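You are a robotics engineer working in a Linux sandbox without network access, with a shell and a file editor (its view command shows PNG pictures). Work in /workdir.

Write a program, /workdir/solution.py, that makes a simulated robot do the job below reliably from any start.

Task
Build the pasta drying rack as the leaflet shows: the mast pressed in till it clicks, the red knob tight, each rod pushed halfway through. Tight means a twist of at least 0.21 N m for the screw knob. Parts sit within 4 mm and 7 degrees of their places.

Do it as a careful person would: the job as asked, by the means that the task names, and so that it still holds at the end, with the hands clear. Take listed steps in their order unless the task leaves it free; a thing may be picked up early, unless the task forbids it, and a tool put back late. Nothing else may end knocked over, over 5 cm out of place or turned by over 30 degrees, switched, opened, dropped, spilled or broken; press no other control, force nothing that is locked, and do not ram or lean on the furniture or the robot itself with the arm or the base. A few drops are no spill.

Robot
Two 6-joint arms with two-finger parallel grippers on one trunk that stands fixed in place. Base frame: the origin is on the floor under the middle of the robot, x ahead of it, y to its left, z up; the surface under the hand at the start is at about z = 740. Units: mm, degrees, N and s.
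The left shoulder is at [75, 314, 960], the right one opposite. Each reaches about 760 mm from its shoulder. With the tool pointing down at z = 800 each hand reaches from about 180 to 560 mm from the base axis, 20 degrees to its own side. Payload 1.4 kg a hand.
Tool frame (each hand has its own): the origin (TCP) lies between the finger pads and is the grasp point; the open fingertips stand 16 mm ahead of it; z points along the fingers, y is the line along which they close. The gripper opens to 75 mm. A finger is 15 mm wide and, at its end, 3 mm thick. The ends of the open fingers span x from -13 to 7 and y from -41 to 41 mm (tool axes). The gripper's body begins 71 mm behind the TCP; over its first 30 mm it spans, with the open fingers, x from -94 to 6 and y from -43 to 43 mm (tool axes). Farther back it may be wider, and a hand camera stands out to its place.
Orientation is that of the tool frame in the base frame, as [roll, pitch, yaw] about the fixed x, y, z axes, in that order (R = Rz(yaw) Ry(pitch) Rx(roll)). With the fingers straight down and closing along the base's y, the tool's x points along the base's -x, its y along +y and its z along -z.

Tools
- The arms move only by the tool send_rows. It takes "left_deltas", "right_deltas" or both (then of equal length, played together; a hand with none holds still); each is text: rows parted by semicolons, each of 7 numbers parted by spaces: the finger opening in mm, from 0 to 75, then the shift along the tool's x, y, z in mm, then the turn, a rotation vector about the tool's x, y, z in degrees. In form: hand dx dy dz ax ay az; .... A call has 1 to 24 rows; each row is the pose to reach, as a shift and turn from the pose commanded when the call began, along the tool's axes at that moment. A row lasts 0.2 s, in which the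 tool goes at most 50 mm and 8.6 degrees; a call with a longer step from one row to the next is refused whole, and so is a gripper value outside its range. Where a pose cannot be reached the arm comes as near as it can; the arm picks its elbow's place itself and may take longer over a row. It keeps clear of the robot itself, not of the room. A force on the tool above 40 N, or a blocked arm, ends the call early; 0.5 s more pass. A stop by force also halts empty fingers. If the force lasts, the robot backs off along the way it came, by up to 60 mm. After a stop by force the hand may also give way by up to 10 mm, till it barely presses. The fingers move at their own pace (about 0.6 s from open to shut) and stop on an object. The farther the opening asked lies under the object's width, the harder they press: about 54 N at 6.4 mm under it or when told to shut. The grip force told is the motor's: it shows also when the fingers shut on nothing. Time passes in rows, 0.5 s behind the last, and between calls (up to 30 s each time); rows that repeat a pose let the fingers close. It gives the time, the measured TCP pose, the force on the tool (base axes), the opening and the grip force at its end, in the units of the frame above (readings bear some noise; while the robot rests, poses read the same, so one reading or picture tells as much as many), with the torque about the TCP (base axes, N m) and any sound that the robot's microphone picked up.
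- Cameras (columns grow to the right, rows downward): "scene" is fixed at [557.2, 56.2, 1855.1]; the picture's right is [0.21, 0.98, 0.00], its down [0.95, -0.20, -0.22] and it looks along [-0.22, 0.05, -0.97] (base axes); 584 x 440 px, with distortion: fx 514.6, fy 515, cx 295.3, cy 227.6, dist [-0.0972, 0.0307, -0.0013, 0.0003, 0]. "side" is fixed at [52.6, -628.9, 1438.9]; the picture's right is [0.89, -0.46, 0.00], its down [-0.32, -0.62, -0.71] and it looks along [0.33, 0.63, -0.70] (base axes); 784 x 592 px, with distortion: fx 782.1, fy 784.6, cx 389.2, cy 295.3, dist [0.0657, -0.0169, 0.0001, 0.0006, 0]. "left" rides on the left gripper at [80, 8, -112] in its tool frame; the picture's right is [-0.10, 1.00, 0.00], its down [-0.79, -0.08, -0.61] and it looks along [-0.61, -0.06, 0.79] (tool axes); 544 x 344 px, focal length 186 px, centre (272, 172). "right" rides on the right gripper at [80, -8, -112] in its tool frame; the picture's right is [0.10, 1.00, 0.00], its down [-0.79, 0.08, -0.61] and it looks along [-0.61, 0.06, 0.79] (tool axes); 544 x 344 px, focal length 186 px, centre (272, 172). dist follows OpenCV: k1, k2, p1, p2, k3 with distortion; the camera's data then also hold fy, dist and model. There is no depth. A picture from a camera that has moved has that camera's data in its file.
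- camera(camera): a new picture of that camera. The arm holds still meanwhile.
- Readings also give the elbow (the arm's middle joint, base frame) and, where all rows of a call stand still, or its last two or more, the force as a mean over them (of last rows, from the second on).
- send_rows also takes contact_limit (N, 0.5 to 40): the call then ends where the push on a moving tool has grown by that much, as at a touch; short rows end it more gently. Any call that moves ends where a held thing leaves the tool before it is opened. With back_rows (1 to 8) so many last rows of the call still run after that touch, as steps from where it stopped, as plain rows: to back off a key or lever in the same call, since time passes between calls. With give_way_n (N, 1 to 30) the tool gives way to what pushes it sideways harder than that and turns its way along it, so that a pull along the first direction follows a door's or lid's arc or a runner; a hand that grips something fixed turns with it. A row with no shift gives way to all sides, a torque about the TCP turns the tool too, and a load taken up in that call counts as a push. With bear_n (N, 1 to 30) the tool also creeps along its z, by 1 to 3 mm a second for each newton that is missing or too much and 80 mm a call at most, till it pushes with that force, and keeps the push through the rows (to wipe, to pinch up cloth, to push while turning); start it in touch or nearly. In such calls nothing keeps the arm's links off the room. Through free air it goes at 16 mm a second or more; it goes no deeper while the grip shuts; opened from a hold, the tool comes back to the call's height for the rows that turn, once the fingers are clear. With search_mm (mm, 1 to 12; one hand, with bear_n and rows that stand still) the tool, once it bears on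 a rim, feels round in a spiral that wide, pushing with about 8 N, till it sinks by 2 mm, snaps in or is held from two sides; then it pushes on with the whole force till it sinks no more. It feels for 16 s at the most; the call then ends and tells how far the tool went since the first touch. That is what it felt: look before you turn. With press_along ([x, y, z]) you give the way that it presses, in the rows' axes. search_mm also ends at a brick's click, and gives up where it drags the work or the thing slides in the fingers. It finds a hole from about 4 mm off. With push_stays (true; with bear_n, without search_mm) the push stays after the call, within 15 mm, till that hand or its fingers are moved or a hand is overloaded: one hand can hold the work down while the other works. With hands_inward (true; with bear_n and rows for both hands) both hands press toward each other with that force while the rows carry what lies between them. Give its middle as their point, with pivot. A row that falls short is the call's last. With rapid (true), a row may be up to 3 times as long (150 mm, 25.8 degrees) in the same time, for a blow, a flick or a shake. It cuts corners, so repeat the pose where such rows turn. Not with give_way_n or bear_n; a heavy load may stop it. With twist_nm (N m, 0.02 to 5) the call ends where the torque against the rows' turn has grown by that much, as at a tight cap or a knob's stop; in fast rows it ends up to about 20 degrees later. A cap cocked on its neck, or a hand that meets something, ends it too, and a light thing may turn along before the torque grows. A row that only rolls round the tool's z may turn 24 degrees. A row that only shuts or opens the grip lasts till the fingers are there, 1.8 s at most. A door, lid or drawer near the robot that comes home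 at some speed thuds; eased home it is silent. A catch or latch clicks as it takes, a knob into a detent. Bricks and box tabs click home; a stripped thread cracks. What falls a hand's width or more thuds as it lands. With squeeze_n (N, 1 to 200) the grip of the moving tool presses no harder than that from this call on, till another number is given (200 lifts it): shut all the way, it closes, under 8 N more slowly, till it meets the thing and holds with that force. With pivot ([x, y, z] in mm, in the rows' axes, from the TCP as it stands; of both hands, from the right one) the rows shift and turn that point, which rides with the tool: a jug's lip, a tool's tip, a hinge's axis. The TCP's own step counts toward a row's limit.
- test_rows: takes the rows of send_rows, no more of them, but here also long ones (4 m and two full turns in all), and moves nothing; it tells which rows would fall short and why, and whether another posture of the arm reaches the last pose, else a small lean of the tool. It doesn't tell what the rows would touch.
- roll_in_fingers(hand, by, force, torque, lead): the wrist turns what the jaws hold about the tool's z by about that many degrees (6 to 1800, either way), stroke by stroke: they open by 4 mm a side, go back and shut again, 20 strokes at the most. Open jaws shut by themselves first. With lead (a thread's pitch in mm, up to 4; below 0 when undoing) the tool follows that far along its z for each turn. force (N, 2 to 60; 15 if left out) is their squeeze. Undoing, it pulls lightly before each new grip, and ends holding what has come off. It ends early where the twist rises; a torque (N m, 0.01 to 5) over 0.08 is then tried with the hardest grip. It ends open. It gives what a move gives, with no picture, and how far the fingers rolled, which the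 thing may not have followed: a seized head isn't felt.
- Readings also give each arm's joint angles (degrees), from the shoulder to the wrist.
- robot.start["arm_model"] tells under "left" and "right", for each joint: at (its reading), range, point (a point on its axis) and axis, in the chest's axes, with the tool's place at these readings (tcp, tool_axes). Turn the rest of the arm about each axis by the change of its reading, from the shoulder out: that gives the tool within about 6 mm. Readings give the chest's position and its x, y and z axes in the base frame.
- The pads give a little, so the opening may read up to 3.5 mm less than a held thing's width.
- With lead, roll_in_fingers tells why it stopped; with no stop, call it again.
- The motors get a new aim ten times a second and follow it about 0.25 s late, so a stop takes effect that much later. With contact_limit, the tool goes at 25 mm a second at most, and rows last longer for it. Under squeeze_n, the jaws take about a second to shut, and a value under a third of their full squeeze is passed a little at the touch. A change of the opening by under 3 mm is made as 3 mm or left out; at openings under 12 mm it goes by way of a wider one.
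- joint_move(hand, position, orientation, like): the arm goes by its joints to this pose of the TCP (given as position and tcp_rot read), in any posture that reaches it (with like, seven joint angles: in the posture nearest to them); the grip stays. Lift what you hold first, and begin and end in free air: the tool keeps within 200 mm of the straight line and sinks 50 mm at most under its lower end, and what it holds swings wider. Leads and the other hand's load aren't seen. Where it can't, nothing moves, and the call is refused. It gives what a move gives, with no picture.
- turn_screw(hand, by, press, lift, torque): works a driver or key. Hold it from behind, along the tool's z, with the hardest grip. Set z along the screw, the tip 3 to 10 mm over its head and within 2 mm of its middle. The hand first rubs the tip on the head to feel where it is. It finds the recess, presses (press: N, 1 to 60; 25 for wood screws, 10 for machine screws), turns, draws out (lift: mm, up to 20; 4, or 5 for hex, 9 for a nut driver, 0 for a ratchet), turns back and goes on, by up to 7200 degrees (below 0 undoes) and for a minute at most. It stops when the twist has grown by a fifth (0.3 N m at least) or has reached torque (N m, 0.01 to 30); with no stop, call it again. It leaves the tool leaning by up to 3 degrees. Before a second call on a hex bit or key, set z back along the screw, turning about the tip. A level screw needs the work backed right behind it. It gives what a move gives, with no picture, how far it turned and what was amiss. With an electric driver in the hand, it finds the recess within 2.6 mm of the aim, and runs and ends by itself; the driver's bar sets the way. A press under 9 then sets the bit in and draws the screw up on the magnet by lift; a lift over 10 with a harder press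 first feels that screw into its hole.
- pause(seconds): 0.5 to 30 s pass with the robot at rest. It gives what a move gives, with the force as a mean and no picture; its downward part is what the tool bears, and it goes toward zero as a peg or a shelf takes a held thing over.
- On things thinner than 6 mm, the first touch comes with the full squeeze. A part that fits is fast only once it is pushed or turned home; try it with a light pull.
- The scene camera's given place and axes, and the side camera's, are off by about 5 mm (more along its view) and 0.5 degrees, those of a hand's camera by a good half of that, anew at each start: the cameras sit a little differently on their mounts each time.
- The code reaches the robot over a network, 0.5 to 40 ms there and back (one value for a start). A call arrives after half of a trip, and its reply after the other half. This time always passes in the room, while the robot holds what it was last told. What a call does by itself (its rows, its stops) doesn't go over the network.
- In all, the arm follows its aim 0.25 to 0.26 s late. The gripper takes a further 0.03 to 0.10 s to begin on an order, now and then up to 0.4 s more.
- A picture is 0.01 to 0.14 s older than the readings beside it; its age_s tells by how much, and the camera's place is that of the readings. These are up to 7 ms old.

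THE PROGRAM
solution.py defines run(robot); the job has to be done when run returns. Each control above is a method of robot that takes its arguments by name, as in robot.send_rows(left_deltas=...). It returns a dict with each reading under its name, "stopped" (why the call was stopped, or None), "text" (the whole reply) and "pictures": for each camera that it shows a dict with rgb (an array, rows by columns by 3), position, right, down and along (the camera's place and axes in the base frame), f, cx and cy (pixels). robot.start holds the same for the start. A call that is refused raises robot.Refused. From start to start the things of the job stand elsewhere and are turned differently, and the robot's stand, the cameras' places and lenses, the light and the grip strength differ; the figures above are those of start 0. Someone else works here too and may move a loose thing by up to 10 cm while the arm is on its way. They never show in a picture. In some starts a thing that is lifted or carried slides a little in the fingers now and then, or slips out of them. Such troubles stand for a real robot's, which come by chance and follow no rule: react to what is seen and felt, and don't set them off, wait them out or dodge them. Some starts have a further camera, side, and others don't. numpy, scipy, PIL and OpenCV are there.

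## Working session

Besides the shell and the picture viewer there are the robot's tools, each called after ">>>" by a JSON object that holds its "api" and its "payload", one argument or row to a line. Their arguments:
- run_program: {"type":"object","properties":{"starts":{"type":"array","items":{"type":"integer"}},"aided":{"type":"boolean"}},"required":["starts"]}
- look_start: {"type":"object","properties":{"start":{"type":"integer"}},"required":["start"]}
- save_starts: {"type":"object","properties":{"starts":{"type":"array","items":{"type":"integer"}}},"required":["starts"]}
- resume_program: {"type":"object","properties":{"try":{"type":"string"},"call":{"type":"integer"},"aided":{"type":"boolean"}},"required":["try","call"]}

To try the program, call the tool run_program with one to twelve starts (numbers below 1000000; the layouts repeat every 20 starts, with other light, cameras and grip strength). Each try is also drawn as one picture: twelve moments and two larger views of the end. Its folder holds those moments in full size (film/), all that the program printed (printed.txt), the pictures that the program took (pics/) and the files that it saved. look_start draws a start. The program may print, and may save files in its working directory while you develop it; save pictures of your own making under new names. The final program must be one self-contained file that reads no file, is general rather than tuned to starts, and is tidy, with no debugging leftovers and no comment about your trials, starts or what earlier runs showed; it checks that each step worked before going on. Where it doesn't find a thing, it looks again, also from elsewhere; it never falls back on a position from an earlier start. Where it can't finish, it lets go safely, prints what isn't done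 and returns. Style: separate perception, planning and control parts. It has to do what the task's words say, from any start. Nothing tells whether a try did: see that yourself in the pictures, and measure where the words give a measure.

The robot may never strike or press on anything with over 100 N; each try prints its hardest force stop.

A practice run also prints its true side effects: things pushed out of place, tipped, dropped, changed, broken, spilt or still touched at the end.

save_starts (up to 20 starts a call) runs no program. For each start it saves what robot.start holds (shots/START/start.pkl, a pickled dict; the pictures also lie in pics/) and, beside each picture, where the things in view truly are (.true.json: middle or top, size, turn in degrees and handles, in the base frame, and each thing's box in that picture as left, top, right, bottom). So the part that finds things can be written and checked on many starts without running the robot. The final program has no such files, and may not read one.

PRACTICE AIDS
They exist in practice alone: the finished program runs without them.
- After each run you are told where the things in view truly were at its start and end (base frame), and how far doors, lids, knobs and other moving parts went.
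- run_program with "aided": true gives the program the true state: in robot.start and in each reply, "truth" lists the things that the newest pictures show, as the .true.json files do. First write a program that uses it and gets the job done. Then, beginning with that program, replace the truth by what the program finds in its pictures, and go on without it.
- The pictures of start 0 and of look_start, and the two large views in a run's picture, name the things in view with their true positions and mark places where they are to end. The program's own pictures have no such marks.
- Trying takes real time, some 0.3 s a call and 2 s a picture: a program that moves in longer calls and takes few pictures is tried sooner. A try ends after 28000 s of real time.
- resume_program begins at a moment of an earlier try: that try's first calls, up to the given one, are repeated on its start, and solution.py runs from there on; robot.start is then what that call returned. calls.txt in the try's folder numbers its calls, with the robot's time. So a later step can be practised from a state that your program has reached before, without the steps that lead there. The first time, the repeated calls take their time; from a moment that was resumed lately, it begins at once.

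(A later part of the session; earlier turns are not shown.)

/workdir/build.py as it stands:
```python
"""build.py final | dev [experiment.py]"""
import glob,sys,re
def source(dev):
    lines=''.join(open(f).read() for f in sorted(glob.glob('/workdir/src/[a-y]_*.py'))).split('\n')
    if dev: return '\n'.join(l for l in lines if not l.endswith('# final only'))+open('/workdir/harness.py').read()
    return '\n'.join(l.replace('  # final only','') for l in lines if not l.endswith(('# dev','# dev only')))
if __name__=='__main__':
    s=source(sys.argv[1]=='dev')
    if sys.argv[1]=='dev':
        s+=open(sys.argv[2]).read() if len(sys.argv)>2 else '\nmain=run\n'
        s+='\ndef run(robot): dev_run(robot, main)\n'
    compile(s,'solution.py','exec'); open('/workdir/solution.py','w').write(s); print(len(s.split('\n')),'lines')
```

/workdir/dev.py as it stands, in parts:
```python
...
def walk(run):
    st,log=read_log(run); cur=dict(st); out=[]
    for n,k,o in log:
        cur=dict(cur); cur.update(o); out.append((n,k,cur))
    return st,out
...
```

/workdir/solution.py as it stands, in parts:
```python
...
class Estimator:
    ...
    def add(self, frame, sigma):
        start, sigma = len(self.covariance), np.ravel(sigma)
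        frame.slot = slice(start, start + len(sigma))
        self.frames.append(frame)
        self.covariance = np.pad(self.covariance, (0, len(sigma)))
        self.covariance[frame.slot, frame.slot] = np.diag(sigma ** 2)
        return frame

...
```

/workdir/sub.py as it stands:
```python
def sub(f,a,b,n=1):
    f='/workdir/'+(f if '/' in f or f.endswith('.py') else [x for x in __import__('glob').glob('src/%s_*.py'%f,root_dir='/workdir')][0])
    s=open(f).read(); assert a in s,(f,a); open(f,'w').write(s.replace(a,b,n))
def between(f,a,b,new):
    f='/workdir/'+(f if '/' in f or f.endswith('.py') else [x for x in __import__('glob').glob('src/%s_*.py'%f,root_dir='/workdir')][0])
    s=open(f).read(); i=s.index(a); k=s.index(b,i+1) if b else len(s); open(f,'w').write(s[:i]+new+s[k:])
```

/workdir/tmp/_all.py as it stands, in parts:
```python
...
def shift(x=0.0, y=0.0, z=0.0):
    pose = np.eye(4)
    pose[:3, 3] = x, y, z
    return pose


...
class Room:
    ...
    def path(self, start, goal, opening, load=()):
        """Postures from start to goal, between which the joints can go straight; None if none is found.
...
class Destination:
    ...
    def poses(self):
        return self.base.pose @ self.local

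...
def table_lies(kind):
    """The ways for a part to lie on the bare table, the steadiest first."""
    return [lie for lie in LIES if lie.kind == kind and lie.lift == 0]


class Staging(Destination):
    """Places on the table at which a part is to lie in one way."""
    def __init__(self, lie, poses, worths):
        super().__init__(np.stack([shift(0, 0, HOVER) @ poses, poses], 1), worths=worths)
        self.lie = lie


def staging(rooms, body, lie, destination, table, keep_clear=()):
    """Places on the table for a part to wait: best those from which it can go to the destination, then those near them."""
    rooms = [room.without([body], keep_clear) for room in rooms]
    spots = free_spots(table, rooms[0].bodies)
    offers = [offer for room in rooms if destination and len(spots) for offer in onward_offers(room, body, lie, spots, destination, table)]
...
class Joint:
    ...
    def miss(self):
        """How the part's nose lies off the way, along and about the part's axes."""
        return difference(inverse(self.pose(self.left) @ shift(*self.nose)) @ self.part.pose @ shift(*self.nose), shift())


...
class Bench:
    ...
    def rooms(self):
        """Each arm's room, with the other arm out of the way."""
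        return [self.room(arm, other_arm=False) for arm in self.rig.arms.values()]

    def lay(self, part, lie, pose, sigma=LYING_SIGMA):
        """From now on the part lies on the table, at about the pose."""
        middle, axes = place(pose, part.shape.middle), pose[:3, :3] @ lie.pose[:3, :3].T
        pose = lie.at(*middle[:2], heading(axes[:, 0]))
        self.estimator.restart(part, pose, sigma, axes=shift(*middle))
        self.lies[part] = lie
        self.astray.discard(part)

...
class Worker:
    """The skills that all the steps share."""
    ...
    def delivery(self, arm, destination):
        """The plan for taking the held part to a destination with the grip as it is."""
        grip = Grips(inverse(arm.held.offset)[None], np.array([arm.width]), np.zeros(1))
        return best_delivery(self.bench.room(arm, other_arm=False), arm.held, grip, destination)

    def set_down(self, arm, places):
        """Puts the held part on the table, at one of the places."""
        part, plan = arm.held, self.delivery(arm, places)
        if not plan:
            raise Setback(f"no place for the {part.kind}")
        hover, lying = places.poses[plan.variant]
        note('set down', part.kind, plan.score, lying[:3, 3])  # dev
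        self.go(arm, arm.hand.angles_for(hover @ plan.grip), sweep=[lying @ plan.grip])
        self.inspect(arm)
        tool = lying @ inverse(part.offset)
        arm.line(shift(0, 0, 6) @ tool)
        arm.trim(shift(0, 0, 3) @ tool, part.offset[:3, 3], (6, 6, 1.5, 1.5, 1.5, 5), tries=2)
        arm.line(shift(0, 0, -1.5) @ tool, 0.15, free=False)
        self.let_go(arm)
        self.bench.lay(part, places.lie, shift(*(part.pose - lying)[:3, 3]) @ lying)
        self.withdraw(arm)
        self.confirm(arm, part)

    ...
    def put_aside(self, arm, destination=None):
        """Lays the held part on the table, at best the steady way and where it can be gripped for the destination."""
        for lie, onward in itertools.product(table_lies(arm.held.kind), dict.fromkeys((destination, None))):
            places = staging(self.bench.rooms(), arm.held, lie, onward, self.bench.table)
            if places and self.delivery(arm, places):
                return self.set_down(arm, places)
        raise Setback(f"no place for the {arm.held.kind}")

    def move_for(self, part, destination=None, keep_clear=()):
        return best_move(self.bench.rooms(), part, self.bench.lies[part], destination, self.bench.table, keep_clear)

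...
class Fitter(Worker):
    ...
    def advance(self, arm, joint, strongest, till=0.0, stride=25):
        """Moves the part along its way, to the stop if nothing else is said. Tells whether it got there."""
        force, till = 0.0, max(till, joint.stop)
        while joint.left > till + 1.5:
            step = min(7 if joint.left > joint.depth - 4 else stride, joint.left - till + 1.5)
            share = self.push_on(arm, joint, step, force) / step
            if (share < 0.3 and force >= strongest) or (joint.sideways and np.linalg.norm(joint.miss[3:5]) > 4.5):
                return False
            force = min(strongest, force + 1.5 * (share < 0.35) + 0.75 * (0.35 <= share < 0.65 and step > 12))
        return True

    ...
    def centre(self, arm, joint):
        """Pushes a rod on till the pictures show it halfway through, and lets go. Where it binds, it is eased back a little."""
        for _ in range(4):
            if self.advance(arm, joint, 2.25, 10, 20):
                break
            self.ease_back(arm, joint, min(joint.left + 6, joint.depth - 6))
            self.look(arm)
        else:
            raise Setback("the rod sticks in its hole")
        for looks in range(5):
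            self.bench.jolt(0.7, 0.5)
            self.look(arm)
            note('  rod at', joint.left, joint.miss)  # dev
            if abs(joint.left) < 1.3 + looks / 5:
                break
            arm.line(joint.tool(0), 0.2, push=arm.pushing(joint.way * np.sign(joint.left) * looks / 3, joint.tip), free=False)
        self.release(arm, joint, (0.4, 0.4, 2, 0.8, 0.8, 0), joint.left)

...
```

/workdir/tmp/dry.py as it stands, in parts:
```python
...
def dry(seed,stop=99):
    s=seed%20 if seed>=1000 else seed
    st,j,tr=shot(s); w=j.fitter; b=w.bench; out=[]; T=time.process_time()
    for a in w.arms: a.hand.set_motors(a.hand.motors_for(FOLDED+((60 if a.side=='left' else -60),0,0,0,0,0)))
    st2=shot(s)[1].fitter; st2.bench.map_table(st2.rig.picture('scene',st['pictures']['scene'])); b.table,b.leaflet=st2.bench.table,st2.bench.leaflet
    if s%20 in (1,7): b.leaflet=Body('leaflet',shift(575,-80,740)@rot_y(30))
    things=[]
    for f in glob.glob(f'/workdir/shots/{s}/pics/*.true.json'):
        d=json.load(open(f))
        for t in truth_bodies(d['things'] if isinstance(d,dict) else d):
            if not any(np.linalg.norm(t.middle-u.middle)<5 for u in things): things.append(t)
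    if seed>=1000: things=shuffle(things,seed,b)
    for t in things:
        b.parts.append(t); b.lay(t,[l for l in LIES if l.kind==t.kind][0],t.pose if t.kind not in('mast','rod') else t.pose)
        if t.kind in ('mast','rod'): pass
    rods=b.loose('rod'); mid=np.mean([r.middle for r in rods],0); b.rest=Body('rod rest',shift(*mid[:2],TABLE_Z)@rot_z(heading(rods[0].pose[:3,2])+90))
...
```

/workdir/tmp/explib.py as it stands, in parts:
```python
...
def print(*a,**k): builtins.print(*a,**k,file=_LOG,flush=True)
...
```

```bash
cd /workdir; cat > tmp/ed40.py <<'EOF'
import sys; sys.path.insert(0,'/workdir')
from sub import *
sub('k','''            if (share < 0.3 and force >= strongest) or (joint.sideways and np.linalg.norm(joint.miss[3:5]) > 4.5):
                return False
''','''            cocked = np.linalg.norm(joint.miss[3:5]) > 4.5 or (force and np.linalg.norm(joint.miss[:2]) > 9.5)
            if (share < 0.3 and force >= strongest) or (joint.sideways and cocked):
                return False
''')
sub('k','''        for _ in range(4):
            if self.advance(arm, joint, 2.25, 10, 20):''','''        for _ in range(7):
            if self.advance(arm, joint, 2.25, 10, 20):''')
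sub('j','''        """Lays the held part on the table, at best the steady way and where it can be gripped for the destination."""
        for lie, onward in itertools.product(table_lies(arm.held.kind), dict.fromkeys((destination, None))):
            places = staging(self.bench.rooms(), arm.held, lie, onward, self.bench.table)
            if places and self.delivery(arm, places):
                return self.set_down(arm, places)
''','''        """Lays the held part on the table, at best the steady way and where it can be gripped for the destination.

        Where the fingertips reach out beyond the part, it is let go just above the table.
        """
        for height, lie, onward in itertools.product((0, 9), table_lies(arm.held.kind), dict.fromkeys((destination, None))):
            places = staging(self.bench.rooms(), arm.held, lie, onward, self.bench.table)
            if places and self.delivery(arm, places.raised(height)):
                return self.set_down(arm, places.raised(height))
''')
sub('j','''        self.bench.lay(part, places.lie, shift(*(part.pose - lying)[:3, 3]) @ lying)
''','''        self.bench.lay(part, places.lie, shift(*(part.pose - lying)[:3, 3]) @ lying)
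''')
sub('g','''        self.lie = lie


def staging''','''        self.lie = lie

    def raised(self, height):
        return Staging(self.lie, shift(0, 0, height) @ self.poses[:, -1], self.worths)


def staging''')
EOF
python3 tmp/ed40.py; cat tmp/dryall.sh; sed -n 1,200p tmp/dry.py; cat tmp/e40.py
```

```text
#!/bin/bash
# usage: dryall.sh starts...   -> tmp/dry_out.txt
cd /workdir; rm -f tmp/dry_?.txt; a=(); b=(); i=0; for s in "$@"; do if (( i++ % 2 )); then b+=($s); else a+=($s); fi; done
./py tmp/dry.py ${a[@]} > tmp/dry_a.txt 2>&1 & ./py tmp/dry.py ${b[@]} > tmp/dry_b.txt 2>&1; wait
cat tmp/dry_a.txt tmp/dry_b.txt > tmp/dry_out.txt
python3 - <<'P'
import re
for blk in re.split(r'\n(?=\d+ cpu)',open('/workdir/tmp/dry_out.txt').read()):
    head=blk.split(' ',3)[:3]; items=re.split(r'\|',blk)
    low=[i.strip() for i in items if re.search(r' -([3-9]\d|2[5-9])\b',i) and i.strip().startswith(('take','->'))]
    odd=[re.sub(r'\s+',' ',i)[:150] for i in items if any(w in i for w in ('SETBACK','DRAG','!limit','Traceback','MISSING'))]
    print(*head,'OK' if 'is built' in blk else 'FAIL','sets',blk.count('SET '),low,odd)
P
# kinematic dry run of the whole job on true places: finds planning failures
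from dev import *
import time, traceback
Dev.pics=False; Dev.level=0; G['save_state']=lambda *a,**k:None
VERB=os.environ.get('V')
def outline(t,grow):
    c=place(t.pose,t.shape.corners)[:,:2].astype(np.float32); (x,y),(w,h),a=cv2.minAreaRect(c); return ((x,y),(w+grow,h+grow),a)
def shuffle(things,seed,b):
    rng=np.random.default_rng(seed); small=[t for t in things if t.kind in STACK and t.kind!='knob']; spots=[t.middle for t in small]
    for _ in range(5000):
        new=[]; order=rng.permutation(len(small))
        for t in things:
            m=t.middle; to=m; yaw=0
            if t in small: to=np.r_[spots[order[small.index(t)]][:2]+rng.uniform(-35,35,2),m[2]]; yaw=rng.uniform(0,360)
            elif t.kind in('foot','knob'): to=m+np.r_[rng.uniform(-30,30,2),0]; yaw=rng.uniform(0,360)
            elif t.kind=='mast': to=m+np.r_[rng.uniform(-25,25,2),0]; yaw=rng.uniform(-8,8)+180*rng.integers(2)*0
            new.append(Body(t.kind,shift(*to)@rot_z(yaw)@shift(*-m)@t.pose))
        fixed=[Body('leaflet',b.leaflet.pose)] if b.leaflet else []
        ok=all(cv2.rotatedRectangleIntersection(outline(p,12),outline(q,12))[0]==0 for p,q in itertools.combinations(new+fixed,2) if not(p.kind in('rod','leaflet') and q.kind in('rod','leaflet')))
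        if ok and all(inland(b.table,t,t.pose)>(16 if t.kind=='mast' else 24) for t in new if t.kind!='rod'): return new
    print('no shuffle'); return things
def dry(seed,stop=99):
    s=seed%20 if seed>=1000 else seed
    st,j,tr=shot(s); w=j.fitter; b=w.bench; out=[]; T=time.process_time()
    for a in w.arms: a.hand.set_motors(a.hand.motors_for(FOLDED+((60 if a.side=='left' else -60),0,0,0,0,0)))
    st2=shot(s)[1].fitter; st2.bench.map_table(st2.rig.picture('scene',st['pictures']['scene'])); b.table,b.leaflet=st2.bench.table,st2.bench.leaflet
    if s%20 in (1,7): b.leaflet=Body('leaflet',shift(575,-80,740)@rot_y(30))
    things=[]
    for f in glob.glob(f'/workdir/shots/{s}/pics/*.true.json'):
        d=json.load(open(f))
        for t in truth_bodies(d['things'] if isinstance(d,dict) else d):
            if not any(np.linalg.norm(t.middle-u.middle)<5 for u in things): things.append(t)
    if seed>=1000: things=shuffle(things,seed,b)
    for t in things:
        b.parts.append(t); b.lay(t,[l for l in LIES if l.kind==t.kind][0],t.pose if t.kind not in('mast','rod') else t.pose)
        if t.kind in ('mast','rod'): pass
    rods=b.loose('rod'); mid=np.mean([r.middle for r in rods],0); b.rest=Body('rod rest',shift(*mid[:2],TABLE_Z)@rot_z(heading(rods[0].pose[:3,2])+90))
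    if b.missing: out.append('MISSING %s'%b.missing)
    def say(*a): 
        out.append(' '.join('%.0f'%x if isinstance(x,float) else str(x) for x in a))
        if VERB: print('   ',out[-1],flush=True)
    def follow(a,wp,*x,**k):
        wp=np.array(wp).reshape(-1,6)
        if np.isnan(wp).any(): raise Setback('out of reach (nan)')
        if a.hand.leeway(wp).min()<-0.5: say('!limit',[f.name for f in traceback.extract_stack()[-4:-1]],a.hand.leeway(wp).min())
        a.hand.set_motors(a.hand.motors_for(wp[-1])); a.hand.set_motors(a.hand.motors_for(wp[-1])); a.hand.opening=a.opening or a.hand.opening
    Arm.follow=follow; Arm.slacken=lambda a:None; Arm.trim=lambda a,p,*x,**k: follow(a,[a.hand.angles_for(p)])
    def opening(a,o): a.opening=o; a.hand.opening=o
    Arm.set_opening=opening
    def close_on(w,a,part,plan): follow(a,[a.hand.angles_for(part.pose@plan.grip)]); a.opening=0; a.hand.opening=plan.width
    Worker.close_on=close_on; Worker.confirm=lambda *a:True; Worker.inspect=lambda *a:True; Worker.survey=lambda *a:None; Worker.look_round=lambda w,*a,**k:[w.park(a) for a in w.arms if not a.held]
    Bench.observe=lambda *a,**k:[]; Bench.foresee=lambda b,arm,angles,joint,p,c:np.arange(len(p))*1.0+1
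    def nt(*a,level=1):
        if a[0]=='take': say('take',a[1][:6],a[2][0],a[3])
        elif a[0]=='approach': say('->',a[2][0],a[3],'stop%.0f'%a[5] if a[5]>1 else '')
        elif a[0]=='goal': say('goal',a[1].round(),a[2],'from',a[4][:2].round(),a[5],a[6],a[7] and '%.0f %s'%a[7])
        elif a[0]=='set down': say('SET',a[3][:2].round())
        elif a[0]=='stroke': say('stroke',a[1][0],a[3],a[4][0]-a[4][1])
        elif str(a[0]).startswith('SETBACK'): say('\n   ',*a)
    G['note']=nt
    def press(w,a,joint): w.advance(a,joint,5); w.release(a,joint)
    G['sees']=lambda *a,**k:True; Bench.lose=lambda *a:None
    Fitter.press=press; Winder.turn_slowly=lambda *a:[0.5,0.5]; Winder.turn_briskly=lambda w,az: setattr(w.knob,'offset',shift(0,0,-1)@w.knob.offset) or True
    if not hasattr(Worker,'drag0'): Worker.drag0=Worker.drag
    Worker.drag=lambda w,p,d:(say('DRAG',p.kind,p.middle[:2].round(),d.way[:2].round(),d.score,d.force),w.drag0(p,d))
    G['TRIES']=int(os.environ.get('TRIES',2)); G['print']=lambda *a:say('\n   ',*a)
    if stop<99:
        steps=list(j.steps())[:stop]; j.steps=lambda: steps
    try: j.do()
    except Exception: say(traceback.format_exc())
    print(seed,"cpu %.0f"%(time.process_time()-T),"|".join(out).replace('| ->','->'),flush=True)
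    return j
if __name__=='__main__':
    for s in map(int,sys.argv[1:]): dry(s)
import random
_send = Arm.send
class _Drop: plan = {}; rng = random.Random(int(os.getcwd().split('start')[-1]) if 'start' in os.getcwd() else 0)
def _dropping(self, aims, **options):
    part = self.held
    if part and self.lifted and len(aims) >= 6:
        names = [f.name for f in traceback.extract_stack()]
        if _Drop.plan.setdefault(id(part), _Drop.rng.choice(['take', 'go', 'go'])) == names[-3]:
            _Drop.plan[id(part)] = None
            k = _Drop.rng.choice([6, 7, 7, 9])
            _send(self, aims[:k])
            note('DROP', part.kind, names[-3], k, part.middle, part.pose[:3, 2])
            self.opening = min(75, self.width + 16); _send(self, [self.aim] * 2)
            self.opening = 0; _send(self, [self.aim] * 3)
            t = self.rig.robot.camera(camera='scene').get('truth'); t = t['things'] if isinstance(t, dict) else t
            note('LANDED', [(np.round(x['centre']), round(x['yaw']), round(x['tilt'])) for x in t or [] if part.kind.split()[0] in x['name'] and 'rest' not in x['name'] and x['centre'][2] < 900])
            raise Slipped('test drop')
    return _send(self, aims, **options)
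Arm.send = _dropping
Job.tighten_knob = lambda job: None
main = run
```

```bash
cd /workdir; python3 build.py dev; cat > tmp/x_aside.py <<'EOF'
import sys; sys.path.insert(0,'/workdir/tmp')
from dry import *
take0=Worker.take
def take(w,part,plan):
    arm=take0(w,part,plan)
    res=[]
    for height in (0,9):
        lie=table_lies(part.kind)[0]
        places=staging(w.bench.rooms(),part,lie,None,w.bench.table)
        p=places and w.delivery(arm,places.raised(height))
        res.append(None if not p else round(p.score))
    R.append((part.kind[:4],*res))
    return arm
Worker.take=take
for s in map(int,sys.argv[1:]):
    R=[]; import io,contextlib
    with contextlib.redirect_stdout(io.StringIO()): dry(s)
    print(s,R,flush=True)
EOF
(./py tmp/x_aside.py 0 3 6 & ./py tmp/x_aside.py 9 12 15; wait) 2>&1 | cut -c1-420
```

```text
3240 lines
0 [('mast', -8, -8), ('shor', -2, -2), ('shor', -3, -3), ('spac', -2, -1), ('medi', -2, -1), ('spac', -1, 0), ('long', -1, 0), ('coll', -1, 0), ('knob', -9, -8), ('rod', -1, -1), ('rod', -16, -17), ('rod', -20, -19), ('rod', -16, -17), ('rod', -29, -28), ('rod', -22, -21)]
9 [('mast', -6, -6), ('coll', -1, -1), ('shor', -5, -4), ('spac', -7, -5), ('medi', -16, -14), ('spac', -6, -4), ('long', -5, -3), ('coll', -1, 0), ('knob', -1, -1), ('rod', -18, -14), ('rod', -1, 0), ('rod', -19, -18), ('rod', -12, -8), ('rod', -18, -18), ('rod', -18, -18), ('rod', -18, -18)]
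3 [('knob', -2, -2), ('mast', -7, -7), ('shor', -6, -4), ('spac', -10, -9), ('medi', -6, -5), ('spac', -3, -2), ('long', -4, -4), ('coll', -2, -2), ('knob', -1, 0), ('rod', -1, 0), ('rod', -16, -15), ('rod', -22, -22), ('rod', -16, -16), ('rod', -22, -23), ('rod', -16, -16)]
12 [('shor', -4, -4), ('medi', -5, -5), ('mast', -5, -5), ('knob', -4, -4), ('shor', -5, -4), ('spac', -3, -2), ('medi', -4, -3), ('spac', -2, -1), ('long', -2, -1), ('coll', -1, -1), ('knob', -1, -1), ('rod', -2, -1), ('rod', -1, 0), ('rod', -16, -15), ('rod', -10, -12), ('rod', -16, -15), ('rod', -16, -15), ('rod', -15, -14)]
6 [('knob', -2, -2), ('mast', -7, -7), ('shor', -6, -6), ('shor', -12, -9), ('spac', -5, -4), ('medi', -7, -5), ('spac', -2, -2), ('long', -4, -2), ('coll', -2, -2), ('knob', -1, 0), ('rod', -23, -14), ('rod', -16, -15), ('rod', -13, -12), ('rod', -16, -15), ('rod', -16, -15), ('rod', -14, -13)]
15 [('mast', -14, -14), ('mast', -34, -31), ('shor', -2, -2), ('spac', -4, -2), ('medi', 0, 0), ('spac', 0, 0), ('long', -2, -1), ('coll', -1, 0), ('knob', -8, -8), ('rod', -21, -21), ('rod', -17, -17), ('rod', -8, -8), ('rod', -14, -16), ('rod', -19, -18), ('rod', -21, -21), ('rod', -19, -18)]
```

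```bash
cd /workdir; sed -n 1330,1420p runs/035_start69/log.txt | grep -v " pic \|STATE\|trials" | cut -c1-170 | head -70; echo; sed -n 1054,1060p runs/035_start78/log.txt | cut -c1-170
```

```text
1401 1711.9 found the rack [413.21 53.77 755.02] 0.84
1401 1711.9 set down rod -12.79 [553.92 -110.00 745.00]
1404 1721.9   rack pushed? [49.66 61.36]
1404 1721.9 in hand [0.20 -1.45 0.04 -0.44 0.14 -0.67] [1.00 19.00]
1412 1730.3   rack pushed? [41.71 32.46]
1414 1735.9 found rod [550.28 19.88 745.00] False
1414 1735.9 take rod right -6.49 [-11.38 0.00 65.60] [-0.01 0.77 -0.64]
1421 1747.2 at grip [0.73 -1.31 0.11 -1.08 -0.91 -0.50]
1422 1748.3 grip width 8.40 10.00
1424 1750.0 in hand [0.20 -0.98 -0.54 -0.36 0.07 -0.45] [1.00 9.00]
1424 1750.0 approach rod right -0.54 stop 0.00 [340.66 88.06 1040.82] [0.64 0.60 -0.48]
1426 1759.1 doubts [0.51 0.65 1.46]
1430 1763.5 in hand [7.90 0.24 10.92 0.29 -11.29 0.35] [0.67 30.00 0.05 21.00 0.20 97.00]
1430 1763.5   align True 25.40 [-43.79 0.86 -0.00 -0.46 -10.68 0.45] [0.64 0.50]
1437 1769.6 in hand [-16.31 -0.02 -24.04 0.38 21.36 0.31] [0.29 7.00 0.46 37.00 0.09 82.00]
1437 1769.6   align False 23.39 [66.56 -1.57 -0.00 0.82 21.50 0.79] [0.44 0.61]
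1442 1774.8 in hand [-16.14 0.58 -12.93 -0.35 7.05 -0.22] [0.42 26.00 0.50 36.00 0.03 70.00]
1442 1774.8   align False 9.62 [11.26 1.49 -0.00 -0.42 6.99 -0.39] [0.52 0.54]
1448 1779.2 in hand [-38.98 0.91 -10.78 0.59 25.28 0.23] [0.65 52.00 0.51 37.00 0.06 64.00]
1448 1779.2   align True 23.46 [71.04 -0.97 -0.00 0.78 25.65 0.75] [0.40 0.37]
1457 1789.7 in hand [21.32 -0.72 4.18 -0.40 -6.90 0.03] [0.70 64.00 0.50 38.00 0.01 69.00]
1457 1789.7   align True 1.50 [-10.51 -0.76 -0.00 -0.09 -7.18 2.24] [0.49 0.37]
1464 1800.7   push 0.0 N left 144.21 [1.03 0.12 -0.00 0.02 0.16 -0.03] [-0.31 -0.90 -0.82 0.38 -0.62 0.39]
1465 1802.2   push 0.0 N left 137.17 [0.80 -0.96 -0.00 0.09 -0.02 -0.24] [-0.39 0.67 0.80 -1.21 -0.70 -0.52]
1466 1803.9   push 0.0 N left 117.40 [1.77 -3.32 -0.00 0.24 0.07 -0.75] [-0.47 0.71 0.41 -1.84 -0.81 -0.76]
1467 1805.6   push 0.0 N left 97.46 [0.50 -3.37 -0.00 0.36 0.01 -0.73] [-0.44 0.90 -0.68 -2.19 -0.90 -0.79]
1468 1807.3   push 0.0 N left 77.77 [2.48 -4.61 -0.00 0.39 0.20 -1.19] [-0.46 0.79 -0.73 -2.30 -0.83 -0.55]
1469 1809.1   push 0.0 N left 59.44 [5.12 -6.93 -0.00 0.26 0.57 -2.46] [-0.56 0.89 -1.12 -2.34 -0.64 0.35]
1470 1810.8   push 0.0 N left 41.95 [9.82 -12.22 -0.00 0.51 1.24 -2.35] [-0.39 1.01 -1.76 -2.72 -0.10 0.81]
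1471 1812.5   push 0.0 N left 22.44 [2.81 -5.54 -0.00 0.27 0.28 -1.00] [-0.37 0.91 -1.29 -1.51 -0.60 -0.16]
1472 1814.0   push 0.0 N left 11.51 [8.10 -4.54 -0.00 0.04 0.82 -1.43] [-0.76 0.74 -1.30 -1.58 -0.46 -0.12]
1473 1815.5   push 0.0 N left 11.34 [6.69 -4.05 -0.00 0.08 0.71 -1.23] [-0.74 -1.08 -1.24 -1.66 0.84 0.97]
1476 1815.5 in hand [-25.49 -0.34 16.36 0.45 -2.81 0.03] [0.46 13.00 0.46 39.00 0.66 83.00]
1476 1815.5   rod at -6.98 [-26.84 -4.19 0.00 0.20 -1.78 -1.45]
1480 1818.2 in hand [-7.77 -1.78 -5.38 -0.63 -1.42 0.36] [0.39 28.00 0.89 9.00 0.68 72.00]
1480 1818.2   rod at 2.70 [-20.52 -5.78 -0.00 -0.71 -1.46 -0.11]
1484 1820.9 in hand [-40.64 -0.88 -0.86 -0.36 5.44 0.12] [0.23 30.00 0.57 14.00 0.68 96.00]
1484 1820.9   rod at -4.22 [-16.19 3.09 0.00 -1.70 6.58 0.35]
1488 1824.3 in hand [-45.85 -0.54 6.22 -0.11 8.99 0.26] [0.05 19.00 0.00 0.00 0.61 109.00]
1488 1824.3   rod at -5.58 [-12.00 0.23 0.00 -0.00 8.71 1.03]
1489 1826.4 !! right hand out of reach, approached as far as the arm can: row 4 (row 4: the arm would meet the other arm; short by 7.0 mm and 1.0 degrees) | stops so far:
1491 1828.0 !! right hand out of reach, approached as far as the arm can: row 1 (row 1: the arm would meet the other arm; short by 6.0 mm and 1.0 degrees) | stops so far:
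1491 1828.0 SETBACK at 'push rod 1 through the long block': out of reach  ['attempt', 'thread_rod', 'mount', '__exit__', 'backing_out', 'follow', '_dropping', 'send']
1495 1833.0 SETBACK at 'push rod 1 through the long block': no place for the rod  ['attempt', 'thread_rod', 'mount', 'fetch', 'put_aside']
1503 1849.1   rack pushed? [-214.30 -214.33]
1503 1849.1 poor 1 strays []

1128 1640.5 SETBACK at 'push rod 2 through the long block': the rack has been moved  ['attempt', 'thread_rod', 'mount', 'centre', 'look']
1133 1651.6   pic 1133_scene sup 0.87/39 
1133 1651.6 found the rack [381.48 -3.91 755.00] 0.88
1133 1651.6 SETBACK at 'push rod 2 through the long block': no place for the rod  ['attempt', 'recover', 'put_aside']
1135 1653.5 approach rod right -3.48 stop 0.00 [325.17 -72.70 1040.98] [0.84 0.38 -0.39]
1137 1660.9 doubts [0.53 0.64 1.10]
1141 1666.9   trials [10.16 14.99 47.12 18.76] 25.44
```

```bash
cd /workdir; python3 - <<'EOF'
import sys; sys.path.insert(0,'/workdir')
from sub import *
sub('j','itertools.product((0, 9), table_lies','itertools.product((0, 9, 25), table_lies')
EOF
python3 build.py final; cat build.py; python3 - <<'EOF'
import ast,re,collections
src=open('/workdir/solution.py').read(); t=ast.parse(src)
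words=collections.Counter(re.findall(r'[A-Za-z_]\w*',src))
defs=set()
for n in ast.walk(t):
    if isinstance(n,(ast.FunctionDef,ast.ClassDef)): defs.add(n.name)
    if isinstance(n,ast.Name) and isinstance(n.ctx,ast.Store): defs.add(n.id)
    if isinstance(n,ast.Attribute) and isinstance(n.ctx,ast.Store): defs.add(n.attr)
    if isinstance(n,ast.arg): defs.add(n.arg)
    if isinstance(n,ast.alias): defs.add((n.asname or n.name).split('.')[0])
print([d for d in defs if words[d]<2])
# locals stored but never loaded
for f in ast.walk(t):
    if isinstance(f,ast.FunctionDef):
        st={n.id for n in ast.walk(f) if isinstance(n,ast.Name) and isinstance(n.ctx,ast.Store)}|{a.arg for a in f.args.args}
        ld={n.id for n in ast.walk(f) if isinstance(n,ast.Name) and isinstance(n.ctx,ast.Load)}
        u=st-ld-{'_','self'}
        if u: print(f.name,u)
print(max(len(l) for l in src.splitlines()), sum(len(l)>140 for l in src.splitlines()))
EOF
grep -n "open(\|note(\|dev\b\|truth\|pickle\|imwrite\|import " solution.py | head -30; grep -n "#" solution.py | grep -v "=====" | head -40
```

```text
3121 lines
"""build.py final | dev [experiment.py]"""
import glob,sys,re
def source(dev):
    lines=''.join(open(f).read() for f in sorted(glob.glob('/workdir/src/[a-y]_*.py'))).split('\n')
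    if dev: return '\n'.join(l for l in lines if not l.endswith('# final only'))+open('/workdir/harness.py').read()
    return '\n'.join(l.replace('  # final only','') for l in lines if not l.endswith(('# dev','# dev only')))
if __name__=='__main__':
    s=source(sys.argv[1]=='dev')
    if sys.argv[1]=='dev':
        s+=open(sys.argv[2]).read() if len(sys.argv)>2 else '\nmain=run\n'
        s+='\ndef run(robot): dev_run(robot, main)\n'
    compile(s,'solution.py','exec'); open('/workdir/solution.py','w').write(s); print(len(s.split('\n')),'lines')
['angle_between', '__len__', 'run']
_weigh {'pull', 'matrix'}
ease {'hand'}
ease {'hand'}
slide {'before'}
143 2
2:import collections
3:import contextlib
4:import copy
5:import functools
6:import itertools
7:import re
9:import cv2
10:import numpy as np
11:from scipy.spatial import ConvexHull
12:from scipy.spatial.transform import Rotation
17:# Geometry: poses are 4 x 4 matrices, lengths are mm and angles degrees
181:# The parts: each has its origin in the middle of its bottom face and z along its axis
342:# The arms: kinematics, their errors, and the room that they take up
535:# Perception: pictures, edges and the fitting of poses to them
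966:# Perception: finding parts that lie on the table
1146:# Planning: clearances and paths
1314:# Planning: grips, and where a gripped part can be taken
1627:# Planning: the rack
1828:# Control: the robot, its soft arms and its cameras
2073:# Perception: keeping track of the table and of the parts
2301:# Control: moving about, looking round and handling parts
2645:# Control: putting parts together
3000:# The job
```

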